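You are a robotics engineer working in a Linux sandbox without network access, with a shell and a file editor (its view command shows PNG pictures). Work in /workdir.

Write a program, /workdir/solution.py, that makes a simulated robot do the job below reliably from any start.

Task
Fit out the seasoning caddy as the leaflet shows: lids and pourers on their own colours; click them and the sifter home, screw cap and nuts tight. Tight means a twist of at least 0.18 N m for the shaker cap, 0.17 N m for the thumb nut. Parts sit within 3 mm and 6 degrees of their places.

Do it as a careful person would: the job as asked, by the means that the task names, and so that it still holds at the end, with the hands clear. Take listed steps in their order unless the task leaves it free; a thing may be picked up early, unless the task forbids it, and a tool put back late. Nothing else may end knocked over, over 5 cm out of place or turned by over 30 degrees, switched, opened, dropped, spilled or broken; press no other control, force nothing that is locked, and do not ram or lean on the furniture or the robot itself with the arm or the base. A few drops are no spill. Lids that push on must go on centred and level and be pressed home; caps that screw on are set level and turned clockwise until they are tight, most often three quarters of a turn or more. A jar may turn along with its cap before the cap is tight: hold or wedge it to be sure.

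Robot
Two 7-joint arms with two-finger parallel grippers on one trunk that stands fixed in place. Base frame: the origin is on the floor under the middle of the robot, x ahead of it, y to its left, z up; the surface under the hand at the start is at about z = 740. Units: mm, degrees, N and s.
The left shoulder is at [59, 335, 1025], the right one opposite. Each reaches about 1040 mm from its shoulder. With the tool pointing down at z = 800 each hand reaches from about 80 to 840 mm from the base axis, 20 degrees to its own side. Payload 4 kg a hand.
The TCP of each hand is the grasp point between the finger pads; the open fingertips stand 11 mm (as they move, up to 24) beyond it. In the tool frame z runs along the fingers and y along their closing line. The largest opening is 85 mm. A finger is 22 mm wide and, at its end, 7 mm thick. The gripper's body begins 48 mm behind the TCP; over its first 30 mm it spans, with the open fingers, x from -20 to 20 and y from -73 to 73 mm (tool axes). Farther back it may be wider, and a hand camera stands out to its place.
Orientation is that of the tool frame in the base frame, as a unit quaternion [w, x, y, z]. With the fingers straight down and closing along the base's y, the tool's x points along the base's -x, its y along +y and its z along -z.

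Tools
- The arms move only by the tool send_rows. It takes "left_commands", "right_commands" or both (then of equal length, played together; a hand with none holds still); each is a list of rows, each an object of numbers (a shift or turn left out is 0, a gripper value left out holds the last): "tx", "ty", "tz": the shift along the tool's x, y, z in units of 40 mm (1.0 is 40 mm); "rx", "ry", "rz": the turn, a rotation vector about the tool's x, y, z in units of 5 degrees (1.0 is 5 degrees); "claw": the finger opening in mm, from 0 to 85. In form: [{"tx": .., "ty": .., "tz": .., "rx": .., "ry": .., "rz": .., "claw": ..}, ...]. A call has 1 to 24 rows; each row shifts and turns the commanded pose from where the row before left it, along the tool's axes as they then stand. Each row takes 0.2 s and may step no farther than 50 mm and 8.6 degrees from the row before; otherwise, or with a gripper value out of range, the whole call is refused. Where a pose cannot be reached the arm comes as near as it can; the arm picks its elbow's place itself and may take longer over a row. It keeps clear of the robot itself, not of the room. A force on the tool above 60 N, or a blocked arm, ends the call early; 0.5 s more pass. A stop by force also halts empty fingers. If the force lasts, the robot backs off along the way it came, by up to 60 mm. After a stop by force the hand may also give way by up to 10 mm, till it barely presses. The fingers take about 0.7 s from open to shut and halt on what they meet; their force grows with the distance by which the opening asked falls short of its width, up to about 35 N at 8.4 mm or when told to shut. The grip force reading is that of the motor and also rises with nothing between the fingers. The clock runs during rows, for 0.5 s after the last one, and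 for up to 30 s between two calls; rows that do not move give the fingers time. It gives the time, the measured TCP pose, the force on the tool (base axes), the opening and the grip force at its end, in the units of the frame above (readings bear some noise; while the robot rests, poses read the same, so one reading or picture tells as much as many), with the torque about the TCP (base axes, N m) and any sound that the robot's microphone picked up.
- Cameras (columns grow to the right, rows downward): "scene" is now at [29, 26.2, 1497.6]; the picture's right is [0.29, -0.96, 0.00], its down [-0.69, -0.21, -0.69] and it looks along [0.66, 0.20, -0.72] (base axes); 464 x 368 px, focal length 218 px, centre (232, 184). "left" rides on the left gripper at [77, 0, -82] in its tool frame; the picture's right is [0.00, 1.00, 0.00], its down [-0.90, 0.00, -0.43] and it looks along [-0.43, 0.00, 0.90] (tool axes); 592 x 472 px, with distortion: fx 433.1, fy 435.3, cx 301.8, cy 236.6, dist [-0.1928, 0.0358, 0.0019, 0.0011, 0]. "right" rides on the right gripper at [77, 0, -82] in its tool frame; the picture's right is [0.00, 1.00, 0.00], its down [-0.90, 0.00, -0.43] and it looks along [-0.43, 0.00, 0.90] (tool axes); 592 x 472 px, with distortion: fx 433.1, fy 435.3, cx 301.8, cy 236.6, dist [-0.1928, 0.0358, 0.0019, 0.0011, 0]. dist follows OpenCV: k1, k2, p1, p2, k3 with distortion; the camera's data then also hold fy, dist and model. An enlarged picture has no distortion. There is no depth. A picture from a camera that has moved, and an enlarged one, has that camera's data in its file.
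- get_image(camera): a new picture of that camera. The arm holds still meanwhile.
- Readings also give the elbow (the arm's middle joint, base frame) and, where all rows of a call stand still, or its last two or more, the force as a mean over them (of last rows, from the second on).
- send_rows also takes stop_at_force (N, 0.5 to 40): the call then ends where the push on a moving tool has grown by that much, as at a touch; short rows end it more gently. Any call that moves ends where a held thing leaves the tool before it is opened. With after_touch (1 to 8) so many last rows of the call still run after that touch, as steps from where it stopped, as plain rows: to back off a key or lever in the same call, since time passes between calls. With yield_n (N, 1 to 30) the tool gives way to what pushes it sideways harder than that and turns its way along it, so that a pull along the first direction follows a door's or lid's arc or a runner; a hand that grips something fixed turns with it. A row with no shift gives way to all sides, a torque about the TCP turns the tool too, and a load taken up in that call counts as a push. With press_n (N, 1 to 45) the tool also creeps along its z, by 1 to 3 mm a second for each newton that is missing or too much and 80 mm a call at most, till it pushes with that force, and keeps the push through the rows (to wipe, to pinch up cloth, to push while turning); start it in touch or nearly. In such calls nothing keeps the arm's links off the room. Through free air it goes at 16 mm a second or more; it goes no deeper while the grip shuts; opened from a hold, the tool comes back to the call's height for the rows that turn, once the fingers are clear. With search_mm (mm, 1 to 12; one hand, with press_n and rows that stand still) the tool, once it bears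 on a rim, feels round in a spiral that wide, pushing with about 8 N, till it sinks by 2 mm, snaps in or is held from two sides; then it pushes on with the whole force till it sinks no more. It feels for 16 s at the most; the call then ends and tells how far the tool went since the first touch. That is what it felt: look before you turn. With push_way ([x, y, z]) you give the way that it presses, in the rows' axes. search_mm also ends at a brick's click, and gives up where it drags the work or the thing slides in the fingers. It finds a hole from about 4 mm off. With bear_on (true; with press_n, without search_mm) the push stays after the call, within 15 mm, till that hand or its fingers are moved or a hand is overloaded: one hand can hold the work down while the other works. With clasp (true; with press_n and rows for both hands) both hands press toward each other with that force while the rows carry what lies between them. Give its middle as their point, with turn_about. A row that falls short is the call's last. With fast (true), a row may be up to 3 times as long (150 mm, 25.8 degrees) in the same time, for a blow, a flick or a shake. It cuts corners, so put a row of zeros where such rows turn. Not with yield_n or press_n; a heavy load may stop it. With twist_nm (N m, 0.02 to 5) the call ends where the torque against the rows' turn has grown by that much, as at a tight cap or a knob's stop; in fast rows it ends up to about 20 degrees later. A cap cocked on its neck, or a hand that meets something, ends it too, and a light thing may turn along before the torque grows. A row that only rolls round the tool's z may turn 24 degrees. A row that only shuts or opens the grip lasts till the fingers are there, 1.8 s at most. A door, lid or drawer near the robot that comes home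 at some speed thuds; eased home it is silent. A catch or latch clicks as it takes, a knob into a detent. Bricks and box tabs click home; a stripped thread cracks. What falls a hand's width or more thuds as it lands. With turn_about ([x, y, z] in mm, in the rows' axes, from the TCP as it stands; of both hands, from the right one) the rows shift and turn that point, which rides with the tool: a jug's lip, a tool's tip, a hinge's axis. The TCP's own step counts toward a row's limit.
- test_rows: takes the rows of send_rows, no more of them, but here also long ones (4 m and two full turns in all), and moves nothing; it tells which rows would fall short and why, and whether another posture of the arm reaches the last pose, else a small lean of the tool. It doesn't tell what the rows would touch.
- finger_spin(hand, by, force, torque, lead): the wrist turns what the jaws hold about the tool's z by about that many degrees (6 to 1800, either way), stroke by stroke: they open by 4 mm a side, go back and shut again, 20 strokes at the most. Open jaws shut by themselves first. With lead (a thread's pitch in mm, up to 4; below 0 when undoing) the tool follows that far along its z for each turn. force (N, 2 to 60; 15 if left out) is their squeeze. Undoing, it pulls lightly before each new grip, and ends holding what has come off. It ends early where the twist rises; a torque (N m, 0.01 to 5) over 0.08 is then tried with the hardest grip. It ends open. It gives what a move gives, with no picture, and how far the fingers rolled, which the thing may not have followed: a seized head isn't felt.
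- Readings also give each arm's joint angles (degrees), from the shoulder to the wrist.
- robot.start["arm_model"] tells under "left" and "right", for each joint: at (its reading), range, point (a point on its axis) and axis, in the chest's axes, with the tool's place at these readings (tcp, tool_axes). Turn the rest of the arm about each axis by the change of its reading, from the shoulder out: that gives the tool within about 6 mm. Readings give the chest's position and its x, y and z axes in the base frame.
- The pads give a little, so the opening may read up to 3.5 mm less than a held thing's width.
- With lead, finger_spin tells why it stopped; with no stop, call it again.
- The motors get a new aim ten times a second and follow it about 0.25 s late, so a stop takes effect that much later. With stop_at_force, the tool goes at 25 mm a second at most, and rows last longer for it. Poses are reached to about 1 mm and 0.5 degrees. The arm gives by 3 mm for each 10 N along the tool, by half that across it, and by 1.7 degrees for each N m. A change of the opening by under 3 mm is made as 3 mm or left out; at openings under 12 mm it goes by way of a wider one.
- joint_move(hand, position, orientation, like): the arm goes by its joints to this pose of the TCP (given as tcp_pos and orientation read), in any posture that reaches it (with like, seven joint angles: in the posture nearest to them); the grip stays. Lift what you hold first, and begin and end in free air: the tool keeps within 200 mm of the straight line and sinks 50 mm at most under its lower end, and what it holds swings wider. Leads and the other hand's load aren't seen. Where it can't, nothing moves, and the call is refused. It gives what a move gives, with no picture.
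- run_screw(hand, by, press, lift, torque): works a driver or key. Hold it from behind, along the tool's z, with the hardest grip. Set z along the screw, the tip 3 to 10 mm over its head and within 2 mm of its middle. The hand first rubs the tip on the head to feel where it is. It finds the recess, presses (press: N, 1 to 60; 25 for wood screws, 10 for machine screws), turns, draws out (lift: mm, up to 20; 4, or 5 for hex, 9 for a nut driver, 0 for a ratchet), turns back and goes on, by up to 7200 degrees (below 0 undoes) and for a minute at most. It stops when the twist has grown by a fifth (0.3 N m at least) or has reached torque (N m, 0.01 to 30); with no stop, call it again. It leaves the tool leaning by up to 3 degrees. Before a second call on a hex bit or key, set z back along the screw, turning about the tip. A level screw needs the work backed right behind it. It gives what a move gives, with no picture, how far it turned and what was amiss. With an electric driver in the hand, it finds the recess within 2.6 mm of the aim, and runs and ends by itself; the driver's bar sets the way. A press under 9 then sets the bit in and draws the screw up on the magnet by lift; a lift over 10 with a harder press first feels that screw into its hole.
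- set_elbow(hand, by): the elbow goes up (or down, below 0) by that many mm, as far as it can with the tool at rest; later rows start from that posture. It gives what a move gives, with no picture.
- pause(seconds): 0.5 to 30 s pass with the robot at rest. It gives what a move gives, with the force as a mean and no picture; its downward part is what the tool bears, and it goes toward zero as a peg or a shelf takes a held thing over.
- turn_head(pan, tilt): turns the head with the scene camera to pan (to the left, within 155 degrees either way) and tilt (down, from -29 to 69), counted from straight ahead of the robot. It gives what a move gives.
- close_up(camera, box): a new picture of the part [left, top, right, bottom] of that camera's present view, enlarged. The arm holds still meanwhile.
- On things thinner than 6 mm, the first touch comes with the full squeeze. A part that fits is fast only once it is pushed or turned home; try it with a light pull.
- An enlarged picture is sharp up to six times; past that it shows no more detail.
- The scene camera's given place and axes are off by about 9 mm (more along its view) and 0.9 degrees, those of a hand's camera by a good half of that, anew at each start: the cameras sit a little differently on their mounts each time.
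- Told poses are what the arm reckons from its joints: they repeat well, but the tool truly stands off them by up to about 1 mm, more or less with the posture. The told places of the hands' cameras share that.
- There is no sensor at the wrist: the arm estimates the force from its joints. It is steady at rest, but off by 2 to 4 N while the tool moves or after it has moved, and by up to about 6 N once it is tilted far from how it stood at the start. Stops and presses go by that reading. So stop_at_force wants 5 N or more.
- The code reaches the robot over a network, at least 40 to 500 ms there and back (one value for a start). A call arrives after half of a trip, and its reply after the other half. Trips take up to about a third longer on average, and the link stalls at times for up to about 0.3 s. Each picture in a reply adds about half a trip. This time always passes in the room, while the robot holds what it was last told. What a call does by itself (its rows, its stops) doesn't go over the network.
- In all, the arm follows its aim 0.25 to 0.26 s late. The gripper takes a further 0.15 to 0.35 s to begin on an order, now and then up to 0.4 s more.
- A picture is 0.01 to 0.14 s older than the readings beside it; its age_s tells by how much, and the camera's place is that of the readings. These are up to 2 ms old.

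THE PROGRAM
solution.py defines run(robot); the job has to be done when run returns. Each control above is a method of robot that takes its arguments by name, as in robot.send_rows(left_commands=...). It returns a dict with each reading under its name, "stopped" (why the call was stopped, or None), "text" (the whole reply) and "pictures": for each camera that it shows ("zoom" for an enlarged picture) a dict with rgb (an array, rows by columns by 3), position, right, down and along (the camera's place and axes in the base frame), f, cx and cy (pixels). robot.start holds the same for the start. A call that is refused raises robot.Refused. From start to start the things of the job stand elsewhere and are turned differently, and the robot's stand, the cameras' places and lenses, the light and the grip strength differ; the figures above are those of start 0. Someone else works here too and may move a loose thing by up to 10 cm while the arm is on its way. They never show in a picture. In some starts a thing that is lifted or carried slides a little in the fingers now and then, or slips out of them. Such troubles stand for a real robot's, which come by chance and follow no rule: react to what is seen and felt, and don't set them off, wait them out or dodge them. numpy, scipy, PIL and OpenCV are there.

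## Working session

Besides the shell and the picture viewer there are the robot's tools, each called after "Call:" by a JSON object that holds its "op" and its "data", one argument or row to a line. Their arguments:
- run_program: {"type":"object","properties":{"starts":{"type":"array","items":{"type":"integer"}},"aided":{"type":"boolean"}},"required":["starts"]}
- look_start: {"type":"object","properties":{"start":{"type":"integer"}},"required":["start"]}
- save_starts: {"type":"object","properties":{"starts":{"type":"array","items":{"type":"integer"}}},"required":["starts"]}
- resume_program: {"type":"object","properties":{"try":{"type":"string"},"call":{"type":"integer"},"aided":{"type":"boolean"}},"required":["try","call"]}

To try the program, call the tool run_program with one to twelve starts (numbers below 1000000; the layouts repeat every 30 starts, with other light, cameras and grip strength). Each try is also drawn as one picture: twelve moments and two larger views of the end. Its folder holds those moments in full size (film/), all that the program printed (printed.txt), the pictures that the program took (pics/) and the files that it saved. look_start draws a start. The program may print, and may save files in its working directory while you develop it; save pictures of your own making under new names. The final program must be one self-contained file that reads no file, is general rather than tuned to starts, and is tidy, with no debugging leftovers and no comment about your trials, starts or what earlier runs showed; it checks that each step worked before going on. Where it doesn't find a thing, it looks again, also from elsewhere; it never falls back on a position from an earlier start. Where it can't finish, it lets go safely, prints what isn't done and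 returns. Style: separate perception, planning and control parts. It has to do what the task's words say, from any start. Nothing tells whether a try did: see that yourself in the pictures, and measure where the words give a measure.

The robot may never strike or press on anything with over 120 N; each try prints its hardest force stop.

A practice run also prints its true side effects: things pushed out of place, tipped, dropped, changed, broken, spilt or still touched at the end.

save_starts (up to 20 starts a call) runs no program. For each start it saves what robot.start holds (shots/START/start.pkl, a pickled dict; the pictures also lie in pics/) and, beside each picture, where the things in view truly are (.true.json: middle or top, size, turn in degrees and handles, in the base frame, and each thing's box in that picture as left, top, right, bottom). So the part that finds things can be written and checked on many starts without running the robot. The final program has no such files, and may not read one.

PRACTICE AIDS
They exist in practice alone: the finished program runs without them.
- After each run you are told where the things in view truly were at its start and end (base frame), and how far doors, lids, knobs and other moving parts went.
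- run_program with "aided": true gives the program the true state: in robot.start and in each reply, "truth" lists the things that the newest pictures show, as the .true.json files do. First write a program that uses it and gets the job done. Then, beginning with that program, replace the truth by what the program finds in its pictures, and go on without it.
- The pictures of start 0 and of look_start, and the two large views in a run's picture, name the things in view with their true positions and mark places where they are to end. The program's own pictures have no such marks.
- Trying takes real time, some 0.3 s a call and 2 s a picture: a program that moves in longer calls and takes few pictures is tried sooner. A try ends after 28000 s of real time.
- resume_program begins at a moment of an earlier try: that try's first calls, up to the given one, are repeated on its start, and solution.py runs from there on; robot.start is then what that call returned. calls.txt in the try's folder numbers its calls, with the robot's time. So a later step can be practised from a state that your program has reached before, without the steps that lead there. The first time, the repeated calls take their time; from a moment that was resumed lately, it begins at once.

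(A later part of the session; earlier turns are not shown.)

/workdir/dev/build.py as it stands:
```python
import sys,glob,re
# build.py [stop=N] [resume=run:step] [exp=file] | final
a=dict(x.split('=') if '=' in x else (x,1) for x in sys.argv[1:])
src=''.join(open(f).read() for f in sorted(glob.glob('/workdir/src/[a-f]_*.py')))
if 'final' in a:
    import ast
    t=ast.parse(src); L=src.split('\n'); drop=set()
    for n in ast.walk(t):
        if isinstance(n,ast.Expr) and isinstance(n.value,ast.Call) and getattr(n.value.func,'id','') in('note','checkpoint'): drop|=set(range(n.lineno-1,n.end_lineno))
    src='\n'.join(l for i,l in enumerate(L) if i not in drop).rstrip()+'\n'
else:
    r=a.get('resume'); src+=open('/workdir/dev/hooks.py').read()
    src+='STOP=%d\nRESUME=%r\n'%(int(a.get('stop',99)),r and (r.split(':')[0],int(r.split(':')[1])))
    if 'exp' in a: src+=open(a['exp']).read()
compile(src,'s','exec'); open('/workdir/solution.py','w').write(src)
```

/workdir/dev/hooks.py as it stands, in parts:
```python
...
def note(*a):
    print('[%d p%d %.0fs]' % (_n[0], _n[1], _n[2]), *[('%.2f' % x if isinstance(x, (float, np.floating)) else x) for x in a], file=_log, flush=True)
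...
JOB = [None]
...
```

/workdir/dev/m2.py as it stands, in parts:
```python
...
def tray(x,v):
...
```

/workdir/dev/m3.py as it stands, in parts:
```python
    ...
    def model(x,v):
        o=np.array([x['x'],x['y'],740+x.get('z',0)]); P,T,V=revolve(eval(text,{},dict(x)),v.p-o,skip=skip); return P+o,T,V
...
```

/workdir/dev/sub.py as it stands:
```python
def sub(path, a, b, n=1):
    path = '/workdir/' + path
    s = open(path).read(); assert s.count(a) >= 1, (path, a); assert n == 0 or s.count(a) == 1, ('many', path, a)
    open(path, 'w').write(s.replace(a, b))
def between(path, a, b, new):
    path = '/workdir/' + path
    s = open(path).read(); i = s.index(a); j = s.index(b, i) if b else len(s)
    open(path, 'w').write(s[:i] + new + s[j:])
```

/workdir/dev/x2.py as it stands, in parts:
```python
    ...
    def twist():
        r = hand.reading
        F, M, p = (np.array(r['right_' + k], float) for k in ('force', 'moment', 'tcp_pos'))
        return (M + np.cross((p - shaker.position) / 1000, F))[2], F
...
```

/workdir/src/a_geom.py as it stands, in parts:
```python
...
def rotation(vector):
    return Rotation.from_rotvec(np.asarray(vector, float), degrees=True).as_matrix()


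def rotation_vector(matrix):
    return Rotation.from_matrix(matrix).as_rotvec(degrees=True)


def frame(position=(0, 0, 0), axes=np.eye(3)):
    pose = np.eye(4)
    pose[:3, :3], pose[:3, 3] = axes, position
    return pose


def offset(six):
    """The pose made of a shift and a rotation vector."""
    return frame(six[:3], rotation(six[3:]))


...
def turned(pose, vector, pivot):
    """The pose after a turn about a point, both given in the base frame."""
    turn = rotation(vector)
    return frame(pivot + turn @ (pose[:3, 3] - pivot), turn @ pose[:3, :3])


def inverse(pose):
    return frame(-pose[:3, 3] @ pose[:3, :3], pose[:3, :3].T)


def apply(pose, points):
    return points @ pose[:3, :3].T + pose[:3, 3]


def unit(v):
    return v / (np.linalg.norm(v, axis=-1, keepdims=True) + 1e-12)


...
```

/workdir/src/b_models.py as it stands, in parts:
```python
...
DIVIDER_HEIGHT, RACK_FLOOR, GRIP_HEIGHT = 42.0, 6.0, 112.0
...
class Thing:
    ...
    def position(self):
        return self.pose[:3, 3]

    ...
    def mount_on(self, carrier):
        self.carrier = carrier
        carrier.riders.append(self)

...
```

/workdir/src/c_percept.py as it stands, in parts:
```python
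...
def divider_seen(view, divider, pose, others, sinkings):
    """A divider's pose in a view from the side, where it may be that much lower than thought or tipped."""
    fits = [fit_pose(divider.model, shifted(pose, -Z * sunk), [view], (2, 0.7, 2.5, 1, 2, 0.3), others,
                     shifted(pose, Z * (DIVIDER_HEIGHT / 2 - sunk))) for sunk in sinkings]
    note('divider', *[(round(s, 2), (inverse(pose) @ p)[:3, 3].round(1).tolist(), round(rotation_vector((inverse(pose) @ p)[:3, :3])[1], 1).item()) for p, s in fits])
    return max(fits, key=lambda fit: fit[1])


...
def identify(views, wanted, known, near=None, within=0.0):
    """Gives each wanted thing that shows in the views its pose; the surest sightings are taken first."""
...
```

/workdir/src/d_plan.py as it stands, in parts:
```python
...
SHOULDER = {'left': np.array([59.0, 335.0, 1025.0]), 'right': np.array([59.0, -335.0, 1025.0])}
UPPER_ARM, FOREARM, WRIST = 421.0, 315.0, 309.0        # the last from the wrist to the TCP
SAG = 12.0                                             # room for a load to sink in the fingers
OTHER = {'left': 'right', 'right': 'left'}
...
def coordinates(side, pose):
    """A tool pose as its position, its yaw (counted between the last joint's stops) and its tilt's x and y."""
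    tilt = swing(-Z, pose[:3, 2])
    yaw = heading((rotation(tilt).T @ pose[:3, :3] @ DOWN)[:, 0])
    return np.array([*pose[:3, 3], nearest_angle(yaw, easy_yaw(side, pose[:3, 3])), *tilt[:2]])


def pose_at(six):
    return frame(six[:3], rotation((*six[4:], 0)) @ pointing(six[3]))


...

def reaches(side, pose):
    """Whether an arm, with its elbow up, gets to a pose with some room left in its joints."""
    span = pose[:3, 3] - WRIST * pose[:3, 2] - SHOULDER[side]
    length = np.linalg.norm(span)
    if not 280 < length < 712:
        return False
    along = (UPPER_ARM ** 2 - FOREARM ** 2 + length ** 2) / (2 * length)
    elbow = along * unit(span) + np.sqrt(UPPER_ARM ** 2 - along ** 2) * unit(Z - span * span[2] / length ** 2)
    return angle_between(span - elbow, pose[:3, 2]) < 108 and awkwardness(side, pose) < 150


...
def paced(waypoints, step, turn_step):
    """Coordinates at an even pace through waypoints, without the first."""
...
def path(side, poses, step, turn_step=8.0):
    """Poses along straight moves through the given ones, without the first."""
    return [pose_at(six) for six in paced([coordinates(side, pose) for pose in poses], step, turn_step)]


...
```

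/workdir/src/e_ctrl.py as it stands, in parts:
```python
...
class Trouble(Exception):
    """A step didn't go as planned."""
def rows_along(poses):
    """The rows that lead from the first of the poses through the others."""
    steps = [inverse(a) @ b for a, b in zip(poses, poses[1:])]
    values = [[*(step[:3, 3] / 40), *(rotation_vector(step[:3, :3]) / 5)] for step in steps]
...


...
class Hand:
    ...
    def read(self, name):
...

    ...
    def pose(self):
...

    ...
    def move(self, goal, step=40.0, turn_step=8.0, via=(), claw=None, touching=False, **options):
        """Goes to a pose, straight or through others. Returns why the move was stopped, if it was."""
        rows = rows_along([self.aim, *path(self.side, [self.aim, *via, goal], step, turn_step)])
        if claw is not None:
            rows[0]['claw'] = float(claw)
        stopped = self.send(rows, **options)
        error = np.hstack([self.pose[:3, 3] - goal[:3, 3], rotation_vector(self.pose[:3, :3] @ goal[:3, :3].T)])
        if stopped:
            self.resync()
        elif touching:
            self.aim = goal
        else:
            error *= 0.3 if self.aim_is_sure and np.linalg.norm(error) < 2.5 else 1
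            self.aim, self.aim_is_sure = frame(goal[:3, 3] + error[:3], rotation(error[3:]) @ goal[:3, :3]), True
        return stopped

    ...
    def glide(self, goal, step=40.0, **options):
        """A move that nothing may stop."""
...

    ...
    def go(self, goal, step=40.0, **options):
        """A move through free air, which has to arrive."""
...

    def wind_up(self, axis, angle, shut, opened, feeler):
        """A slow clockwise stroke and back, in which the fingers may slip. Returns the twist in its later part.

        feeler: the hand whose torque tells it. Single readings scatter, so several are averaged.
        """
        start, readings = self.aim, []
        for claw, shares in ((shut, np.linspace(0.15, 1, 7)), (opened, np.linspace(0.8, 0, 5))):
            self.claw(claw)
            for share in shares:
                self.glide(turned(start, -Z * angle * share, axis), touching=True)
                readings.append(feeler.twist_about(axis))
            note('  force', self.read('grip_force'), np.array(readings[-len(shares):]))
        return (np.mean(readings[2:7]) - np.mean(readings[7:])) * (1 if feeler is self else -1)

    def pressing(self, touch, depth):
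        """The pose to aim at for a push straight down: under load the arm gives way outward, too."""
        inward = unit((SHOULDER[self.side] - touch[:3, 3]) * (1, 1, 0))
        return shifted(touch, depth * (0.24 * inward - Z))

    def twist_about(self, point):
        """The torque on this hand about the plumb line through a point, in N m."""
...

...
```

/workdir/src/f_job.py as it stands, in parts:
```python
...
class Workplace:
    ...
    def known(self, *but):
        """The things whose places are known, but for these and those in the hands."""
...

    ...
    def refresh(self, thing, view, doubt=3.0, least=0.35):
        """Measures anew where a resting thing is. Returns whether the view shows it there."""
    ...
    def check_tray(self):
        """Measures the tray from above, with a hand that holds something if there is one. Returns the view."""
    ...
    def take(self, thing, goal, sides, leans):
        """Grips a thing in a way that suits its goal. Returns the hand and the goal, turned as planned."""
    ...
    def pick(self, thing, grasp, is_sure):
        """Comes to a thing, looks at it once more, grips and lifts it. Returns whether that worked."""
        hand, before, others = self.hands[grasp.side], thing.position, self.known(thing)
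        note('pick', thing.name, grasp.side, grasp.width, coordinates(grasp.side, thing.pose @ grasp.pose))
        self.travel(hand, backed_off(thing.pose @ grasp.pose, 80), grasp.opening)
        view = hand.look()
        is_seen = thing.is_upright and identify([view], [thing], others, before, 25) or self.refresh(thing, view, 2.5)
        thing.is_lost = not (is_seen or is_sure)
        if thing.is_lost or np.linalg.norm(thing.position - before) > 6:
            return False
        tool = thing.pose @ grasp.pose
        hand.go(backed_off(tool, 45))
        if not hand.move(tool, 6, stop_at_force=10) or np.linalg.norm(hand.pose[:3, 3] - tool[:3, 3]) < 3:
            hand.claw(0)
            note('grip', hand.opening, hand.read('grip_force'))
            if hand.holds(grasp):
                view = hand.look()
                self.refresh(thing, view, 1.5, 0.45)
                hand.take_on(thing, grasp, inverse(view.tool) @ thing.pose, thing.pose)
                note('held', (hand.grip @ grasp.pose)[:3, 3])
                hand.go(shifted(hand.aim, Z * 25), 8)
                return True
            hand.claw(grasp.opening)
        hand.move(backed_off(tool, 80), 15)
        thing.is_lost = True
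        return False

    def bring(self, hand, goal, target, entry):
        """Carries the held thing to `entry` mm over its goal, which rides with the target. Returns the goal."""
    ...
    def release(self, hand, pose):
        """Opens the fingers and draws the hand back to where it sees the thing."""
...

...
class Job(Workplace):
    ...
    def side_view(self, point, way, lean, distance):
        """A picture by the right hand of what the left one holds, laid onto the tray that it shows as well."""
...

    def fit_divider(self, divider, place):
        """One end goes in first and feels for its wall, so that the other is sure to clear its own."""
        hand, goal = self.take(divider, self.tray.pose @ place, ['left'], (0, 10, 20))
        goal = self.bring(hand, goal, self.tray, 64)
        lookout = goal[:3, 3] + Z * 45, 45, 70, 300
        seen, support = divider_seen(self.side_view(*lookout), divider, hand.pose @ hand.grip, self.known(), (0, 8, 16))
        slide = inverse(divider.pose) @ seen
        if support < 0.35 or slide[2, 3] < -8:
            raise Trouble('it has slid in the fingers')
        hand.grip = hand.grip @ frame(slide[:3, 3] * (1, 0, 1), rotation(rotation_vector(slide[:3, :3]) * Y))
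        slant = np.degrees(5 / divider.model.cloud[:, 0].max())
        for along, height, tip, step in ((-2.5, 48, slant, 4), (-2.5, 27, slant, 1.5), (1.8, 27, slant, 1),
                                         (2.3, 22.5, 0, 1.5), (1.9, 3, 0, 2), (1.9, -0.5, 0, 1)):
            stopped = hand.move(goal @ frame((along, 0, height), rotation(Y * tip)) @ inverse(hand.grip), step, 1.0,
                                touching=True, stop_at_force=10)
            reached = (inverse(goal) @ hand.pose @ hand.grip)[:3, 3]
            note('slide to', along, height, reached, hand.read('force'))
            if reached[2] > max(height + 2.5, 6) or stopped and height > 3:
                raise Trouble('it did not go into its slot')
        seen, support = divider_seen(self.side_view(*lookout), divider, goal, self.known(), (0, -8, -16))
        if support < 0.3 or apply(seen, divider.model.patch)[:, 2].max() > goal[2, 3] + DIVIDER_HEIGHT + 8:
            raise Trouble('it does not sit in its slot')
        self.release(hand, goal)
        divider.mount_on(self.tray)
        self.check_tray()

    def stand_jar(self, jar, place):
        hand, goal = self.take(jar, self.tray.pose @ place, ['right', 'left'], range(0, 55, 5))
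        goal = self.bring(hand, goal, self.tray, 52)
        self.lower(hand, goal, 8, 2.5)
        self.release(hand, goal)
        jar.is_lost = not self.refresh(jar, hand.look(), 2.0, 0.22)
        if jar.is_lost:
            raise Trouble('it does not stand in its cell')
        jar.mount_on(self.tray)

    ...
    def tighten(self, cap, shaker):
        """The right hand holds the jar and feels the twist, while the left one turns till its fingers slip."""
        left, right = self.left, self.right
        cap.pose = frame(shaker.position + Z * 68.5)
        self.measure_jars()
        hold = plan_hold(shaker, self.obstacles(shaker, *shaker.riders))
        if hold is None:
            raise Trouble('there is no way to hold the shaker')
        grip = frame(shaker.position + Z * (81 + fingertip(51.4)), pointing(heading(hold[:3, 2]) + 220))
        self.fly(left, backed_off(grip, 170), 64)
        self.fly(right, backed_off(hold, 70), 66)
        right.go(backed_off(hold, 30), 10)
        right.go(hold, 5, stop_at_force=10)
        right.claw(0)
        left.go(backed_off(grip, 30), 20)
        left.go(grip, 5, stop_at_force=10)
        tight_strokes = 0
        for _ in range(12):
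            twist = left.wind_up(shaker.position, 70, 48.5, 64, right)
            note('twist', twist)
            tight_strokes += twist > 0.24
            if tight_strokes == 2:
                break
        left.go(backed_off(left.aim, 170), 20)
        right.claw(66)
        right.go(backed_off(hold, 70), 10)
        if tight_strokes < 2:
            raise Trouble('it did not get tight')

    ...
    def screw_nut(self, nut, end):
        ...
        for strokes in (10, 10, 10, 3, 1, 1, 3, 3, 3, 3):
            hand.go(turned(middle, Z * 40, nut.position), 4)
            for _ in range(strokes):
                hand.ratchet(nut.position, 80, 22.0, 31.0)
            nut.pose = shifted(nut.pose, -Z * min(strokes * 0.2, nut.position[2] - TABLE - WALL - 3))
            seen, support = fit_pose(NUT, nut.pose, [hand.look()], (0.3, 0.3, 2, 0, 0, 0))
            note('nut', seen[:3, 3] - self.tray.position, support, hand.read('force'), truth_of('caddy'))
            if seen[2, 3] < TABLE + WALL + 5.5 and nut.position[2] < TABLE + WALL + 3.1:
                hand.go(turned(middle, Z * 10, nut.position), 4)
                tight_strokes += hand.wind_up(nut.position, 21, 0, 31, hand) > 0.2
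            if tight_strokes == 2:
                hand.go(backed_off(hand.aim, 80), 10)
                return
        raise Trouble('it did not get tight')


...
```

```bash
cd /workdir; cat dev/sub.py; cat > tmp/e.py <<'E'
exec(open('/workdir/dev/sub.py').read())
sub('src/c_percept.py','[view], (2, 0.7, 2.5, 1, 2, 0.3), others','[view], (4.5, 0.7, 2.5, 1, 2, 0.3), others')
sub('src/d_plan.py','''def reaches(side, pose):
    """Whether an arm, with its elbow up, gets to a pose with some room left in its joints."""
    span = pose[:3, 3] - WRIST * pose[:3, 2] - SHOULDER[side]
''','''def span_of(side, pose):
    """The way from the shoulder to the wrist."""
    return pose[:3, 3] - WRIST * pose[:3, 2] - SHOULDER[side]


def reaches(side, pose):
    """Whether an arm, with its elbow up, gets to a pose with some room left in its joints."""
    span = span_of(side, pose)
''')
sub('src/d_plan.py','''    """Poses along straight moves through the given ones, without the first."""
    return [pose_at(six) for six in paced([coordinates(side, pose) for pose in poses], step, turn_step)]
''','''    """Poses along straight moves through the given ones, without the first; they skirt the shoulder."""
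    waypoints = [coordinates(side, pose) for pose in poses]
    way = paced(waypoints, step, turn_step)
    spans = np.array([span_of(side, pose_at(six)) for six in way])
    lack = np.maximum(FOLDED - np.linalg.norm(spans, axis=1, keepdims=True), 0)
    if lack.any():
        way[:, :3] += lack * unit(spans)
        way = paced([waypoints[0], *way], step, turn_step)
    return [pose_at(six) for six in way]
''')
sub('src/d_plan.py','''SAG = 12.0 ''','''FOLDED = 262.0                                         # how near the wrist may come to the shoulder
SAG = 12.0 ''')
sub('src/e_ctrl.py','''        rows = rows_along([self.aim, *path(self.side, [self.aim, *via, goal], step, turn_step)])
''','''        way = path(self.side, [self.aim, *via, goal], step, turn_step)
        rows, goal = rows_along([self.aim, *way]), way[-1]
''')
between('src/e_ctrl.py','    def wind_up(','    def pressing(','''    def wind_up(self, axis, angle, shut, opened, feeler):
        """A slow clockwise stroke and back, in which the fingers may slip. Returns the highest twist.

        feeler: the hand whose torque tells it. Single readings scatter, so neighbours are averaged.
        """
        start, readings = self.aim, []
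        for claw, shares in ((shut, np.linspace(0.1, 1, 9)), (opened, np.linspace(0.8, 0, 5))):
            self.claw(claw)
            for share in shares:
                self.glide(turned(start, -Z * angle * share, axis), touching=True)
                readings.append(feeler.twist_about(axis) * (1 if feeler is self else -1))
            note('  force', self.read('grip_force'), np.array(readings[-len(shares):]))
        return np.convolve(readings[:9], (0.5, 0.5), 'valid').max() - np.mean(readings[9:])

''')
sub('src/f_job.py','''        is_seen = thing.is_upright and identify([view], [thing], others, before, 25) or self.refresh(thing, view, 2.5)
''','''        is_seen = (self.refresh(thing, view, 2.5, 0.55) or thing.is_upright and identify([view], [thing], others, before, 25)
                   or self.refresh(thing, view, 2.5))
''')
between('src/f_job.py','    def fit_divider(','    def stand_jar(','''    def fit_divider(self, divider, place):
        """The other hand checks how the divider lies in the fingers, and then how it sits in the tray."""
        hand, goal = self.take(divider, self.tray.pose @ place, ['left'], (0, 10, 20))
        goal = self.bring(hand, goal, self.tray, 64)
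        lookout = goal[:3, 3] + Z * 45, 45, 70, 300
        seen, support = divider_seen(self.side_view(*lookout), divider, hand.pose @ hand.grip, self.known(), (0, 8, 16))
        slide = inverse(divider.pose) @ seen
        if support < 0.35 or slide[2, 3] < -8:
            raise Trouble('it has slid in the fingers')
        hand.grip = hand.grip @ frame(slide[:3, 3] * (1, 0, 1), rotation(rotation_vector(slide[:3, :3]) * Y))
        for way in slotting(divider.model):
            tools = [goal @ pose @ inverse(hand.grip) for pose in way]
            stopped = hand.move(tools[-1], 1.5, 0.4, via=tools[:-1], touching=True, stop_at_force=12)
            height, reached = way[-1][2, 3], (inverse(goal) @ hand.pose @ hand.grip)[2, 3]
            note('slide to', way[-1][:3, 3], (inverse(goal) @ hand.pose @ hand.grip)[:3, 3], hand.read('force'))
            if reached > max(height + 2.5, 6) or stopped and height > 3:
                raise Trouble('it did not go into its slot')
        seen, support = divider_seen(self.side_view(*lookout), divider, goal, self.known(), (0, -8, -16))
        if support < 0.3 or apply(seen, divider.model.patch)[:, 2].max() > goal[2, 3] + DIVIDER_HEIGHT + 8:
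            raise Trouble('it does not sit in its slot')
        self.release(hand, goal)
        divider.mount_on(self.tray)
        self.check_tray()

''')
sub('src/f_job.py','''            tight_strokes += twist > 0.24
''','''            tight_strokes += twist > 0.27
''')
sub('src/f_job.py','''                hand.go(turned(middle, Z * 10, nut.position), 4)
                tight_strokes += hand.wind_up(nut.position, 21, 0, 31, hand) > 0.2
''','''                hand.go(turned(middle, Z * 14, nut.position), 4)
                tight_strokes += hand.wind_up(nut.position, 28, 0, 31, hand) > 0.21
''')
E
python3 tmp/e.py; sed -n '/^def route/,$p' src/d_plan.py | sed -n '22,150p'
```

```text
def sub(path, a, b, n=1):
    path = '/workdir/' + path
    s = open(path).read(); assert s.count(a) >= 1, (path, a); assert n == 0 or s.count(a) == 1, ('many', path, a)
    open(path, 'w').write(s.replace(a, b))
def between(path, a, b, new):
    path = '/workdir/' + path
    s = open(path).read(); i = s.index(a); j = s.index(b, i) if b else len(s)
    open(path, 'w').write(s[:i] + new + s[j:])


def viewpoints(side, spot, distance, things, count=5):
    """Poses from which a hand's camera sees a spot from sides that differ as much as they can."""
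    points, hand = obstacle_points(things), gripper_model(85)
    poses = [camera_toward(spot, distance, pointing(bearing(side, spot) + 180 + yaw, lean))
             for lean in (25.5, 52, 0, 40) for yaw in (0, -35, 35, -65, 65, -100, 100)]
    poses = [pose for pose in poses if reaches(side, pose) and lift_needed(hand, pose, points) < 0]
    sights = [(pose @ CAMERA)[:3, 3] - spot for pose in poses]
    blocked = [hidden(spot + sight, spot[None] + 25 * unit(sight), things)[0] for sight in sights]
    picked = [0] if poses else []
    while len(picked) < min(count, len(poses)):
        apart = [min(angle_between(sight, sights[index]) for index in picked) for sight in sights]
        picked.append(int(np.argmax(np.where(blocked, 0.2, 1) * apart)))
    return sorted((poses[index] for index in picked), key=lambda pose: coordinates(side, pose)[3])


# ====================================================================== planning: grips

# the hand, the tool's pose in the part's frame, the part's width there, and the opening to come with
Grasp = namedtuple('Grasp', 'side pose width opening')

# for each model: its width between the pads, and the least height of the fingertips over its foot
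GRIPS = {POT: (56, 45), CRUET: (54, 45), SHAKER: (54, 45), POURER: (25.4, 8.5), LID: (18, 12.5), SIFTER: (43, 6),
         CAP: (51.4, 9), NUT: (24.4, 7), LONG_DIVIDER: (6, 22), SHORT_DIVIDER: (6, 22), HANDLE: (22, 99)}

# for each round model: the heights at which it can be pinched across, and its width there
WAISTS = {POT: ((20, 56), (34, 56), (48, 56)), CRUET: ((22, 54), (36, 54), (50, 54), (85, 24)),
          SHAKER: ((22, 54), (36, 54), (52, 54), (74, 43)), POURER: ((14, 25.4),), LID: ((19.6, 18), (8, 56)),
          SIFTER: ((9, 43),), CAP: ((11, 51.4),), NUT: ((8, 24.4),)}


def usual_grasps(model, lean):
    """The tool's poses, in an upright part's frame, for a grip from above with that lean."""
    width, lowest = GRIPS[model]
    if model is HANDLE:
        ways = [rotation(X * lean * sign) @ DOWN for sign in (1, -1)]
        return [frame(Z * GRIP_HEIGHT - axes[:, 2] * (fingertip(width) - 14), axes) for axes in ways]
    ways = [pointing(0, lean * sign) for sign in ((1,) if isinstance(model, Lathe) else (1, -1))]
    spot = Z * (lowest + 12 * np.cos(np.radians(lean)) + 11 * np.sin(np.radians(lean))) - X * 22 * (model is SHORT_DIVIDER)
    return [frame(spot - axes[:, 2] * (fingertip(width) - 12), axes) for axes in ways]


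def plan_transfer(thing, goal, points, sides, leans):
    """The most upright and roomy way to take a standing thing to its goal.

    Returns the grasp and the goal, turned about its own axis to suit, or None if there is no way.
    """
    width = GRIPS[thing.model][0]
    yaws = [standing((0, 0, 0), yaw) for yaw in range(0, 360, 10 if isinstance(thing.model, Lathe) else 180)]

    def room(side, pose, margin):
        if not all(reaches(side, shifted(pose, Z * up)) for up in (0, 150 if thing.model is HANDLE else 100)):
            return -99
        near = points[(np.linalg.norm(points[:, :2] - pose[:2, 3], axis=1) < 160) & (points[:, 2] > pose[2, 3] - 45)]
        return min(clearance(gripper_model(width + margin), pose, near), 10) - awkwardness(side, pose) / 60

    best, best_worth = None, -np.inf
    for lean, side in itertools.product(leans, sides):
        if best_worth > 13 - lean / 3:
            break
        for grasp in usual_grasps(thing.model, lean):
            at_pick, at_place = ([room(side, pose @ yaw @ grasp, margin) for yaw in yaws]
                                 for pose, margin in ((thing.pose, 16), (goal, 10)))
            least = min(max(at_pick), max(at_place))
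            worth = least + 0.2 * (max(at_pick) + max(at_place)) - lean / 3
            if least > -2 and worth > best_worth:
                pick, place = yaws[np.argmax(at_pick)], yaws[np.argmax(at_place)]
                best, best_worth = (Grasp(side, pick @ grasp, width, width + 16), goal @ place @ inverse(pick)), worth
    return best


def plan_hold(jar, points):
    """The right hand's pose for holding a jar from the side, under its cap and over the dividers."""
    def worth(pose):
        poses = [backed_off(pose, back) for back in (0, 20, 45, 70)]
        if not all(reaches('right', at) for at in poses):
            return -99
        gaps = [clearance(gripper_model(66), at, points) for at in poses]
        return min(gaps) + 0.1 * min(gaps[2:]) + angle_between(-Z, pose[:3, 2]) / 10

    ways = [pointing(yaw, lean) for yaw in range(190, 280, 5) for lean in (70, 75, 80)]
    best = max((frame(jar.position + Z * 60 - axes[:, 2] * 9, axes) for axes in ways), key=worth)
    return best if worth(best) > 7 else None


def plan_upright(spot, opening, points):
    """The left hand's upright pose at a spot that has the most room."""
    poses = [frame(spot, pointing(bearing('left', spot) + turn)) for turn in range(90, 271, 10)]
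    return max(poses, key=lambda pose: min(clearance(gripper_model(opening), pose, points), 10)
               - awkwardness('left', pose) / 100)


def pinches(model):
    """Where a part can be pinched, each as a point, the closing line and the width there."""
    if isinstance(model, Lathe):
        ends = [(way * 16 + Z * 32, Z * sign, 64) for way in circle(12) for sign in (1, -1)] if model is POT else []
        return ends + [(Z * height, way, width) for height, width in WAISTS[model] for way in circle(24)]
    if model is HANDLE:
        legs = [((111.5 * end, 0, 60), X * sign, 18) for end, sign in SIDES]
        return legs + [(Z * GRIP_HEIGHT, way, 22) for way in np.roll(circle(24), 1, axis=1)]
    places = (-80, -56, -18, 0, 18, 56, 80) if model is LONG_DIVIDER else (-58, -40, -18, 18, 40, 58)
    return [pinch for x in places for sign in (1, -1)
            for pinch in (((x, 0, 10), Y * sign, 6), ((x, 0, 32), Y * sign, 6), ((x, 0, 21), Z * sign, 42))]


Rescue = namedtuple('Rescue', 'pick rest meeting taker', defaults=(None, None))


class RescuePlanner:
    """Finds ways to stand a fallen thing up on free table, or to bring it a step closer to that.

    A Rescue has the grasp to pick it by and the pose to leave it in. Where one hand can't turn it
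    far enough, it also has the thing's pose at which the hands meet, and the grasp of the second.
    play: by how much the fingers come wider than the thing.
    """

    def __init__(self, thing, points, ground, play):
        self.thing, self.model, self.points, self.ground, self.play = thing, thing.model, points, ground, play
        self.spots = {side: ground.free_spots(points, thing.position, side) for side in SHOULDER}
        self.grasps, worth = [], []
        turns = Rotation.from_rotvec(np.outer(range(0, 360, 15), Y), degrees=True).as_matrix()
        for point, closing, width in pinches(self.model):
            across = unit(np.cross(closing, np.eye(3)[np.argmin(np.abs(closing) + (0, 2e-3, 1e-3 if self.model is HANDLE else -1e-3))]))
            off_centre = np.linalg.norm(point - bounds(self.model).mean(0))
            for axes, bite in itertools.product(np.stack([across, closing, np.cross(across, closing)], 1) @ turns, (2, 6, 11)):
                self.grasps.append(Grasp(None, frame(point - axes[:, 2] * (fingertip(width) - bite), axes), width, width + play))
                worth.append(bite / 2 - off_centre / 12)
        self.poses, self.worth = np.array([grasp.pose for grasp in self.grasps]), np.array(worth)
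```

```bash
cd /workdir; cat > tmp/e.py <<'E'
exec(open('/workdir/dev/sub.py').read())
sub('src/d_plan.py','''def pinches(model):''','''def slotting(model):
    """A divider's way into its slot, in stages, as poses in the frame of its goal.

    One end goes in first and feels for its wall, so that the other is sure to clear its own.
    On its way down each end sways from side to side, to find the gap between its ribs.
    """
    def pose(along, first_height, second_height, first_sway, second_sway):
        turn = np.array([0, second_height - first_height, first_sway - second_sway]) / np.ptp(model.cloud[:, 0])
        return frame((along, (first_sway + second_sway) / 2, (first_height + second_height) / 2), rotation(np.degrees(turn)))

    stages, before = [], None
    for *place, sways, swings in ((-2.5, 41, 51, (0, 0), 1), (-2.5, 22, 32, (2.5, 0), 15), (1.8, 22, 32, (0, 0), 1),
                                  (2.3, 22, 22, (0, 2.5), 9), (1.9, 3, 3, (0, 0), 1), (1.9, -0.5, -0.5, (0, 0), 1)):
        between = np.linspace(before or place, place, swings + 1)[1:-1]
        stages.append([*(pose(*at, *np.multiply(sways, (-1) ** k)) for k, at in enumerate(between)), pose(*place, 0, 0)])
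        before = place
    return stages


def pinches(model):''')
E
python3 tmp/e.py; cat > dev/x11.py <<'E'
_slot = slotting; _k = [0]
def slotting(model):
    _k[0] += 1; r = np.random.default_rng(int(abs(JOB[0].tray.position[0]) * 100) + _k[0])
    six = np.array([r.uniform(-0.8, 0.8), r.choice([-0.8, 0.8]), 0, 0, 0, r.choice([-0.4, 0.4])]) * (_k[0] <= 3); note('INJECT', six)
    return [[offset(six) @ p for p in w] for w in _slot(model)]
E
python3 dev/build.py stop=3 exp=dev/x11.py
```

```text
(no output)
```

Call:
{"op": "run_program", "data": {
  "starts": [3,11,12,13,14,15],
  "aided": true
}}

```text
start 3: the program ran to its end; ended at 1878 s after 1194 calls; force stops 0; side effects: none; picture: runs/034_start3/film.png
truly, at the start (base frame, mm): caddy tray middle [578.0, 203.0, 764.0], turned -96.0 degrees; long divider middle [571.0, 441.0, 767.0], turned -23.0 degrees; short divider middle [588.0, 479.0, 767.0], turned -23.0 degrees; short divider middle [604.0, 518.0, 767.0], turned -23.0 degrees; salt pot middle [704.0, -239.0, 772.0], turned -92.0 degrees; sugar pot middle [662.0, -44.0, 772.0], turned -90.0 degrees; pepper pot middle [716.0, -149.0, 772.0], turned -88.0 degrees; soy cruet middle [828.0, -124.0, 785.0], turned -90.0 degrees; vinegar cruet middle [767.0, -17.0, 785.0], turned -86.0 degrees; chilli shaker middle [787.0, -255.0, 780.0], turned -122.0 degrees; carrying handle middle [759.0, 220.0, 801.0], turned -94.0 degrees; pot lid middle [576.0, -120.0, 753.0], turned -77.0 degrees; pot lid middle [620.0, -249.0, 753.0], turned -69.0 degrees; pot lid middle [581.0, -34.0, 753.0], turned -91.0 degrees; pourer middle [447.0, -50.0, 755.0], turned -93.0 degrees; pourer middle [509.0, -113.0, 755.0], turned -114.0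 degrees
truly, at the end (base frame, mm): caddy tray middle [579.0, 212.0, 764.0], turned -94.0 degrees; long divider middle [580.0, 212.0, 767.0], turned -94.0 degrees; short divider middle [583.0, 248.0, 767.0], turned -3.0 degrees; short divider middle [577.0, 176.0, 767.0], turned -3.0 degrees; salt pot middle [704.0, -239.0, 772.0], turned -92.0 degrees; sugar pot middle [662.0, -44.0, 772.0], turned -90.0 degrees; pepper pot middle [716.0, -149.0, 772.0], turned -88.0 degrees; soy cruet middle [828.0, -124.0, 785.0], turned -90.0 degrees; vinegar cruet middle [767.0, -17.0, 785.0], turned -86.0 degrees; chilli shaker middle [787.0, -255.0, 780.0], turned -122.0 degrees; carrying handle middle [759.0, 220.0, 801.0], turned -94.0 degrees; pot lid middle [576.0, -120.0, 753.0], turned -77.0 degrees; pot lid middle [620.0, -249.0, 753.0], turned -69.0 degrees; pot lid middle [581.0, -34.0, 753.0], turned -91.0 degrees; pourer middle [447.0, -50.0, 755.0], turned -93.0 degrees; pourer middle [509.0, -113.0, 755.0], turned -114.0 degrees
Setback with the short divider: it did not go into its slot.
Setback with the short divider: it did not go into its slot.
Setback with the short divider: it did not go into its slot.
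Setback with the short divider: it did not go into its slot.
Setback with the short divider: the short divider could not be gripped.
Setback with the short divider: it did not go into its slot.

start 11: the program ran to its end; ended at 338 s after 144 calls; force stops 0; side effects: none; picture: runs/034_start11/film.png
truly, at the start (base frame, mm): caddy tray middle [598.0, 215.0, 764.0], turned -101.0 degrees; long divider middle [631.0, 448.0, 767.0], turned 8.0 degrees; short divider middle [624.0, 489.0, 767.0], turned 8.0 degrees; short divider middle [618.0, 531.0, 767.0], turned 8.0 degrees; salt pot middle [679.0, -249.0, 772.0], turned -87.0 degrees; sugar pot middle [676.0, -31.0, 772.0], turned -80.0 degrees; pepper pot middle [668.0, -118.0, 772.0], turned -91.0 degrees; soy cruet middle [792.0, -114.0, 785.0], turned -99.0 degrees; vinegar cruet middle [755.0, -37.0, 785.0], turned -83.0 degrees; chilli shaker middle [770.0, -237.0, 780.0], turned -121.0 degrees; carrying handle middle [750.0, 249.0, 801.0], turned -88.0 degrees; pot lid middle [591.0, -133.0, 753.0], turned -88.0 degrees; pot lid middle [599.0, -227.0, 753.0], turned -99.0 degrees; pot lid middle [585.0, -32.0, 753.0], turned -74.0 degrees; pourer middle [489.0, -33.0, 755.0], turned -73.0 degrees; pourer middle [472.0, -131.0, 755.0], turned -64.0 degrees
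truly, at the end (base frame, mm): caddy tray middle [605.0, 212.0, 764.0], turned -101.0 degrees; long divider middle [606.0, 211.0, 767.0], turned -101.0 degrees; short divider middle [613.0, 247.0, 767.0], turned -11.0 degrees; short divider middle [599.0, 176.0, 767.0], turned -11.0 degrees; salt pot middle [679.0, -249.0, 772.0], turned -87.0 degrees; sugar pot middle [676.0, -31.0, 772.0], turned -80.0 degrees; pepper pot middle [668.0, -118.0, 772.0], turned -91.0 degrees; soy cruet middle [792.0, -114.0, 785.0], turned -99.0 degrees; vinegar cruet middle [755.0, -37.0, 785.0], turned -83.0 degrees; chilli shaker middle [770.0, -237.0, 780.0], turned -121.0 degrees; carrying handle middle [750.0, 249.0, 801.0], turned -88.0 degrees; pot lid middle [591.0, -133.0, 753.0], turned -88.0 degrees; pot lid middle [599.0, -227.0, 753.0], turned -99.0 degrees; pot lid middle [585.0, -32.0, 753.0], turned -74.0 degrees; pourer middle [489.0, -33.0, 755.0], turned -73.0 degrees; pourer middle [472.0, -131.0, 755.0], turned -64.0 degrees

start 12: the program ran to its end; ended at 365 s after 224 calls; force stops 0; side effects: none; picture: runs/034_start12/film.png
truly, at the start (base frame, mm): caddy tray middle [607.0, 194.0, 764.0], turned -87.0 degrees; long divider middle [669.0, 431.0, 767.0], turned -23.0 degrees; short divider middle [685.0, 469.0, 767.0], turned -23.0 degrees; short divider middle [702.0, 508.0, 767.0], turned -23.0 degrees; salt pot middle [686.0, -228.0, 772.0], turned -99.0 degrees; sugar pot middle [691.0, -36.0, 772.0], turned -80.0 degrees; pepper pot middle [723.0, -151.0, 772.0], turned -88.0 degrees; soy cruet middle [801.0, -131.0, 785.0], turned -102.0 degrees; vinegar cruet middle [805.0, -49.0, 785.0], turned -90.0 degrees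; chilli shaker middle [897.0, -106.0, 780.0], turned -119.0 degrees; carrying handle middle [749.0, 181.0, 801.0], turned -85.0 degrees; pot lid middle [623.0, -123.0, 753.0], turned -106.0 degrees; pot lid middle [593.0, -230.0, 753.0], turned -116.0 degrees; pot lid middle [602.0, -29.0, 753.0], turned -93.0 degrees; pourer middle [463.0, -23.0, 755.0], turned -106.0 degrees; pourer middle [533.0, -124.0, 755.0], turned -68.0 degrees
truly, at the end (base frame, mm): caddy tray middle [607.0, 198.0, 764.0], turned -87.0 degrees; long divider middle [671.0, 429.0, 767.0], turned -23.0 degrees; short divider middle [685.0, 469.0, 767.0], turned -23.0 degrees; short divider middle [701.0, 507.0, 767.0], turned -23.0 degrees; salt pot middle [686.0, -228.0, 772.0], turned -99.0 degrees; sugar pot middle [691.0, -36.0, 772.0], turned -80.0 degrees; pepper pot middle [723.0, -151.0, 772.0], turned -88.0 degrees; soy cruet middle [801.0, -131.0, 785.0], turned -102.0 degrees; vinegar cruet middle [805.0, -49.0, 785.0], turned -90.0 degrees; chilli shaker middle [897.0, -106.0, 780.0], turned -119.0 degrees; carrying handle middle [749.0, 181.0, 801.0], turned -85.0 degrees; pot lid middle [623.0, -123.0, 753.0], turned -106.0 degrees; pot lid middle [593.0, -230.0, 753.0], turned -116.0 degrees; pot lid middle [602.0, -29.0, 753.0], turned -93.0 degrees; pourer middle [463.0, -23.0, 755.0], turned -106.0 degrees; pourer middle [533.0, -124.0, 755.0], turned -68.0 degrees
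Setback with the long divider: it did not go into its slot.
Setback with the long divider: the left hand fell short of its goal.
Setback with the long divider: the left hand fell short of its goal.
Setback with the long divider: the left hand fell short of its goal.
Setback with the long divider: the left hand fell short of its goal.
Setback with the long divider: the left hand fell short of its goal.
Setback with the long divider: the left hand fell short of its goal.
Stopped: the long divider could not be fitted. Not done: long divider, short divider, short divider, black cruet, green cruet, shaker, black pourer, green pourer, sifter, cap, blue pot, pink pot, yellow pot, blue lid, pink lid, yellow lid, handle, thumb nut, thumb nut

start 13: the program ran to its end; ended at 852 s after 439 calls; force stops 0; side effects: none; picture: runs/034_start13/film.png
truly, at the start (base frame, mm): caddy tray middle [585.0, 220.0, 764.0], turned -85.0 degrees; long divider middle [625.0, 445.0, 767.0], turned -1.0 degrees; short divider middle [626.0, 487.0, 767.0], turned -1.0 degrees; short divider middle [627.0, 529.0, 767.0], turned -1.0 degrees; salt pot middle [710.0, -230.0, 772.0], turned -70.0 degrees; sugar pot middle [673.0, -19.0, 772.0], turned -83.0 degrees; pepper pot middle [666.0, -123.0, 772.0], turned -82.0 degrees; soy cruet middle [794.0, -158.0, 785.0], turned -89.0 degrees; vinegar cruet middle [757.0, -2.0, 785.0], turned -91.0 degrees; chilli shaker middle [844.0, -85.0, 780.0], turned -85.0 degrees; carrying handle middle [746.0, 204.0, 801.0], turned -93.0 degrees; pot lid middle [577.0, -113.0, 753.0], turned -81.0 degrees; pot lid middle [582.0, -243.0, 753.0], turned -93.0 degrees; pot lid middle [581.0, -15.0, 753.0], turned -85.0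 degrees; pourer middle [443.0, 30.0, 755.0], turned -81.0 degrees; pourer middle [482.0, -76.0, 755.0], turned -96.0 degrees
truly, at the end (base frame, mm): caddy tray middle [588.0, 222.0, 764.0], turned -83.0 degrees; long divider middle [589.0, 222.0, 767.0], turned -83.0 degrees; short divider middle [584.0, 257.0, 767.0], turned 7.0 degrees; short divider middle [593.0, 186.0, 767.0], turned 6.0 degrees; salt pot middle [710.0, -230.0, 772.0], turned -70.0 degrees; sugar pot middle [673.0, -19.0, 772.0], turned -83.0 degrees; pepper pot middle [666.0, -123.0, 772.0], turned -82.0 degrees; soy cruet middle [794.0, -158.0, 785.0], turned -89.0 degrees; vinegar cruet middle [757.0, -2.0, 785.0], turned -91.0 degrees; chilli shaker middle [844.0, -85.0, 780.0], turned -85.0 degrees; carrying handle middle [746.0, 204.0, 801.0], turned -93.0 degrees; pot lid middle [577.0, -113.0, 753.0], turned -81.0 degrees; pot lid middle [582.0, -243.0, 753.0], turned -93.0 degrees; pot lid middle [581.0, -15.0, 753.0], turned -85.0 degrees; pourer middle [443.0, 30.0, 755.0], turned -81.0 degrees; pourer middle [482.0, -76.0, 755.0], turned -96.0 degrees
Setback with the short divider: it did not go into its slot.
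Setback with the short divider: it did not go into its slot.
Setback with the short divider: it did not go into its slot.
Setback with the short divider: it did not go into its slot.
Setback with the short divider: it did not go into its slot.

start 14: the program ran to its end; ended at 676 s after 332 calls; force stops 0; side effects: none; picture: runs/034_start14/film.png
truly, at the start (base frame, mm): caddy tray middle [566.0, 204.0, 764.0], turned -106.0 degrees; long divider middle [625.0, 426.0, 767.0], turned 3.0 degrees; short divider middle [622.0, 468.0, 767.0], turned 3.0 degrees; short divider middle [620.0, 510.0, 767.0], turned 3.0 degrees; salt pot middle [675.0, -227.0, 772.0], turned -111.0 degrees; sugar pot middle [680.0, -30.0, 772.0], turned -90.0 degrees; pepper pot middle [713.0, -134.0, 772.0], turned -100.0 degrees; soy cruet middle [830.0, -133.0, 785.0], turned -87.0 degrees; vinegar cruet middle [772.0, -12.0, 785.0], turned -69.0 degrees; chilli shaker middle [786.0, -254.0, 780.0], turned -91.0 degrees; carrying handle middle [777.0, 245.0, 801.0], turned -93.0 degrees; pot lid middle [578.0, -130.0, 753.0], turned -101.0 degrees; pot lid middle [571.0, -259.0, 753.0], turned -102.0 degrees; pot lid middle [604.0, -29.0, 753.0], turned -83.0 degrees; pourer middle [453.0, -33.0, 755.0], turned -123.0 degrees; pourer middle [464.0, -128.0, 755.0], turned -59.0 degrees
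truly, at the end (base frame, mm): caddy tray middle [565.0, 206.0, 764.0], turned -104.0 degrees; long divider middle [566.0, 206.0, 767.0], turned -104.0 degrees; short divider middle [574.0, 241.0, 767.0], turned -14.0 degrees; short divider middle [557.0, 170.0, 767.0], turned -14.0 degrees; salt pot middle [675.0, -227.0, 772.0], turned -111.0 degrees; sugar pot middle [680.0, -30.0, 772.0], turned -90.0 degrees; pepper pot middle [713.0, -134.0, 772.0], turned -100.0 degrees; soy cruet middle [830.0, -133.0, 785.0], turned -87.0 degrees; vinegar cruet middle [772.0, -12.0, 785.0], turned -69.0 degrees; chilli shaker middle [786.0, -254.0, 780.0], turned -91.0 degrees; carrying handle middle [777.0, 245.0, 801.0], turned -93.0 degrees; pot lid middle [578.0, -130.0, 753.0], turned -101.0 degrees; pot lid middle [571.0, -259.0, 753.0], turned -102.0 degrees; pot lid middle [604.0, -29.0, 753.0], turned -83.0 degrees; pourer middle [453.0, -33.0, 755.0], turned -123.0 degrees; pourer middle [464.0, -128.0, 755.0], turned -59.0 degrees
Setback with the short divider: it did not go into its slot.
Setback with the short divider: it did not go into its slot.
Setback with the short divider: it did not go into its slot.

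start 15: the program ran to its end; ended at 603 s after 374 calls; force stops 0; side effects: none; picture: runs/034_start15/film.png
truly, at the start (base frame, mm): caddy tray middle [572.0, 199.0, 764.0], turned -94.0 degrees; long divider middle [600.0, 446.0, 767.0], turned 12.0 degrees; short divider middle [591.0, 487.0, 767.0], turned 12.0 degrees; short divider middle [582.0, 528.0, 767.0], turned 12.0 degrees; salt pot middle [664.0, -256.0, 772.0], turned -87.0 degrees; sugar pot middle [709.0, -41.0, 772.0], turned -94.0 degrees; pepper pot middle [674.0, -131.0, 772.0], turned -100.0 degrees; soy cruet middle [770.0, -129.0, 785.0], turned -61.0 degrees; vinegar cruet middle [797.0, 7.0, 785.0], turned -101.0 degrees; chilli shaker middle [892.0, -133.0, 780.0], turned -99.0 degrees; carrying handle middle [747.0, 233.0, 801.0], turned -89.0 degrees; pot lid middle [573.0, -116.0, 753.0], turned -90.0 degrees; pot lid middle [590.0, -224.0, 753.0], turned -93.0 degrees; pot lid middle [576.0, -24.0, 753.0], turned -66.0 degrees; pourer middle [468.0, -40.0, 755.0], turned -79.0 degrees; pourer middle [458.0, -131.0, 755.0], turned -81.0 degrees
truly, at the end (base frame, mm): caddy tray middle [571.0, 188.0, 764.0], turned -94.0 degrees; long divider middle [572.0, 188.0, 767.0], turned -94.0 degrees; short divider middle [591.0, 486.0, 767.0], turned 13.0 degrees; short divider middle [582.0, 527.0, 767.0], turned 13.0 degrees; salt pot middle [664.0, -256.0, 772.0], turned -87.0 degrees; sugar pot middle [709.0, -41.0, 772.0], turned -94.0 degrees; pepper pot middle [674.0, -131.0, 772.0], turned -100.0 degrees; soy cruet middle [770.0, -129.0, 785.0], turned -61.0 degrees; vinegar cruet middle [797.0, 7.0, 785.0], turned -101.0 degrees; chilli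 shaker middle [892.0, -133.0, 780.0], turned -99.0 degrees; carrying handle middle [747.0, 233.0, 801.0], turned -89.0 degrees; pot lid middle [573.0, -116.0, 753.0], turned -90.0 degrees; pot lid middle [590.0, -224.0, 753.0], turned -93.0 degrees; pot lid middle [576.0, -24.0, 753.0], turned -66.0 degrees; pourer middle [468.0, -40.0, 755.0], turned -79.0 degrees; pourer middle [458.0, -131.0, 755.0], turned -81.0 degrees
Setback with the long divider: it did not go into its slot.
Setback with the short divider: it did not go into its slot.
Setback with the short divider: the short divider was not found.
Setback with the short divider: the short divider was not found.
Setback with the short divider: the short divider was not found.
Setback with the short divider: the short divider was not found.
Setback with the short divider: the short divider was not found.
Setback with the short divider: the short divider was not found.
Stopped: the short divider could not be fitted. Not done: short divider, short divider, black cruet, green cruet, shaker, black pourer, green pourer, sifter, cap, blue pot, pink pot, yellow pot, blue lid, pink lid, yellow lid, handle, thumb nut, thumb nut
```

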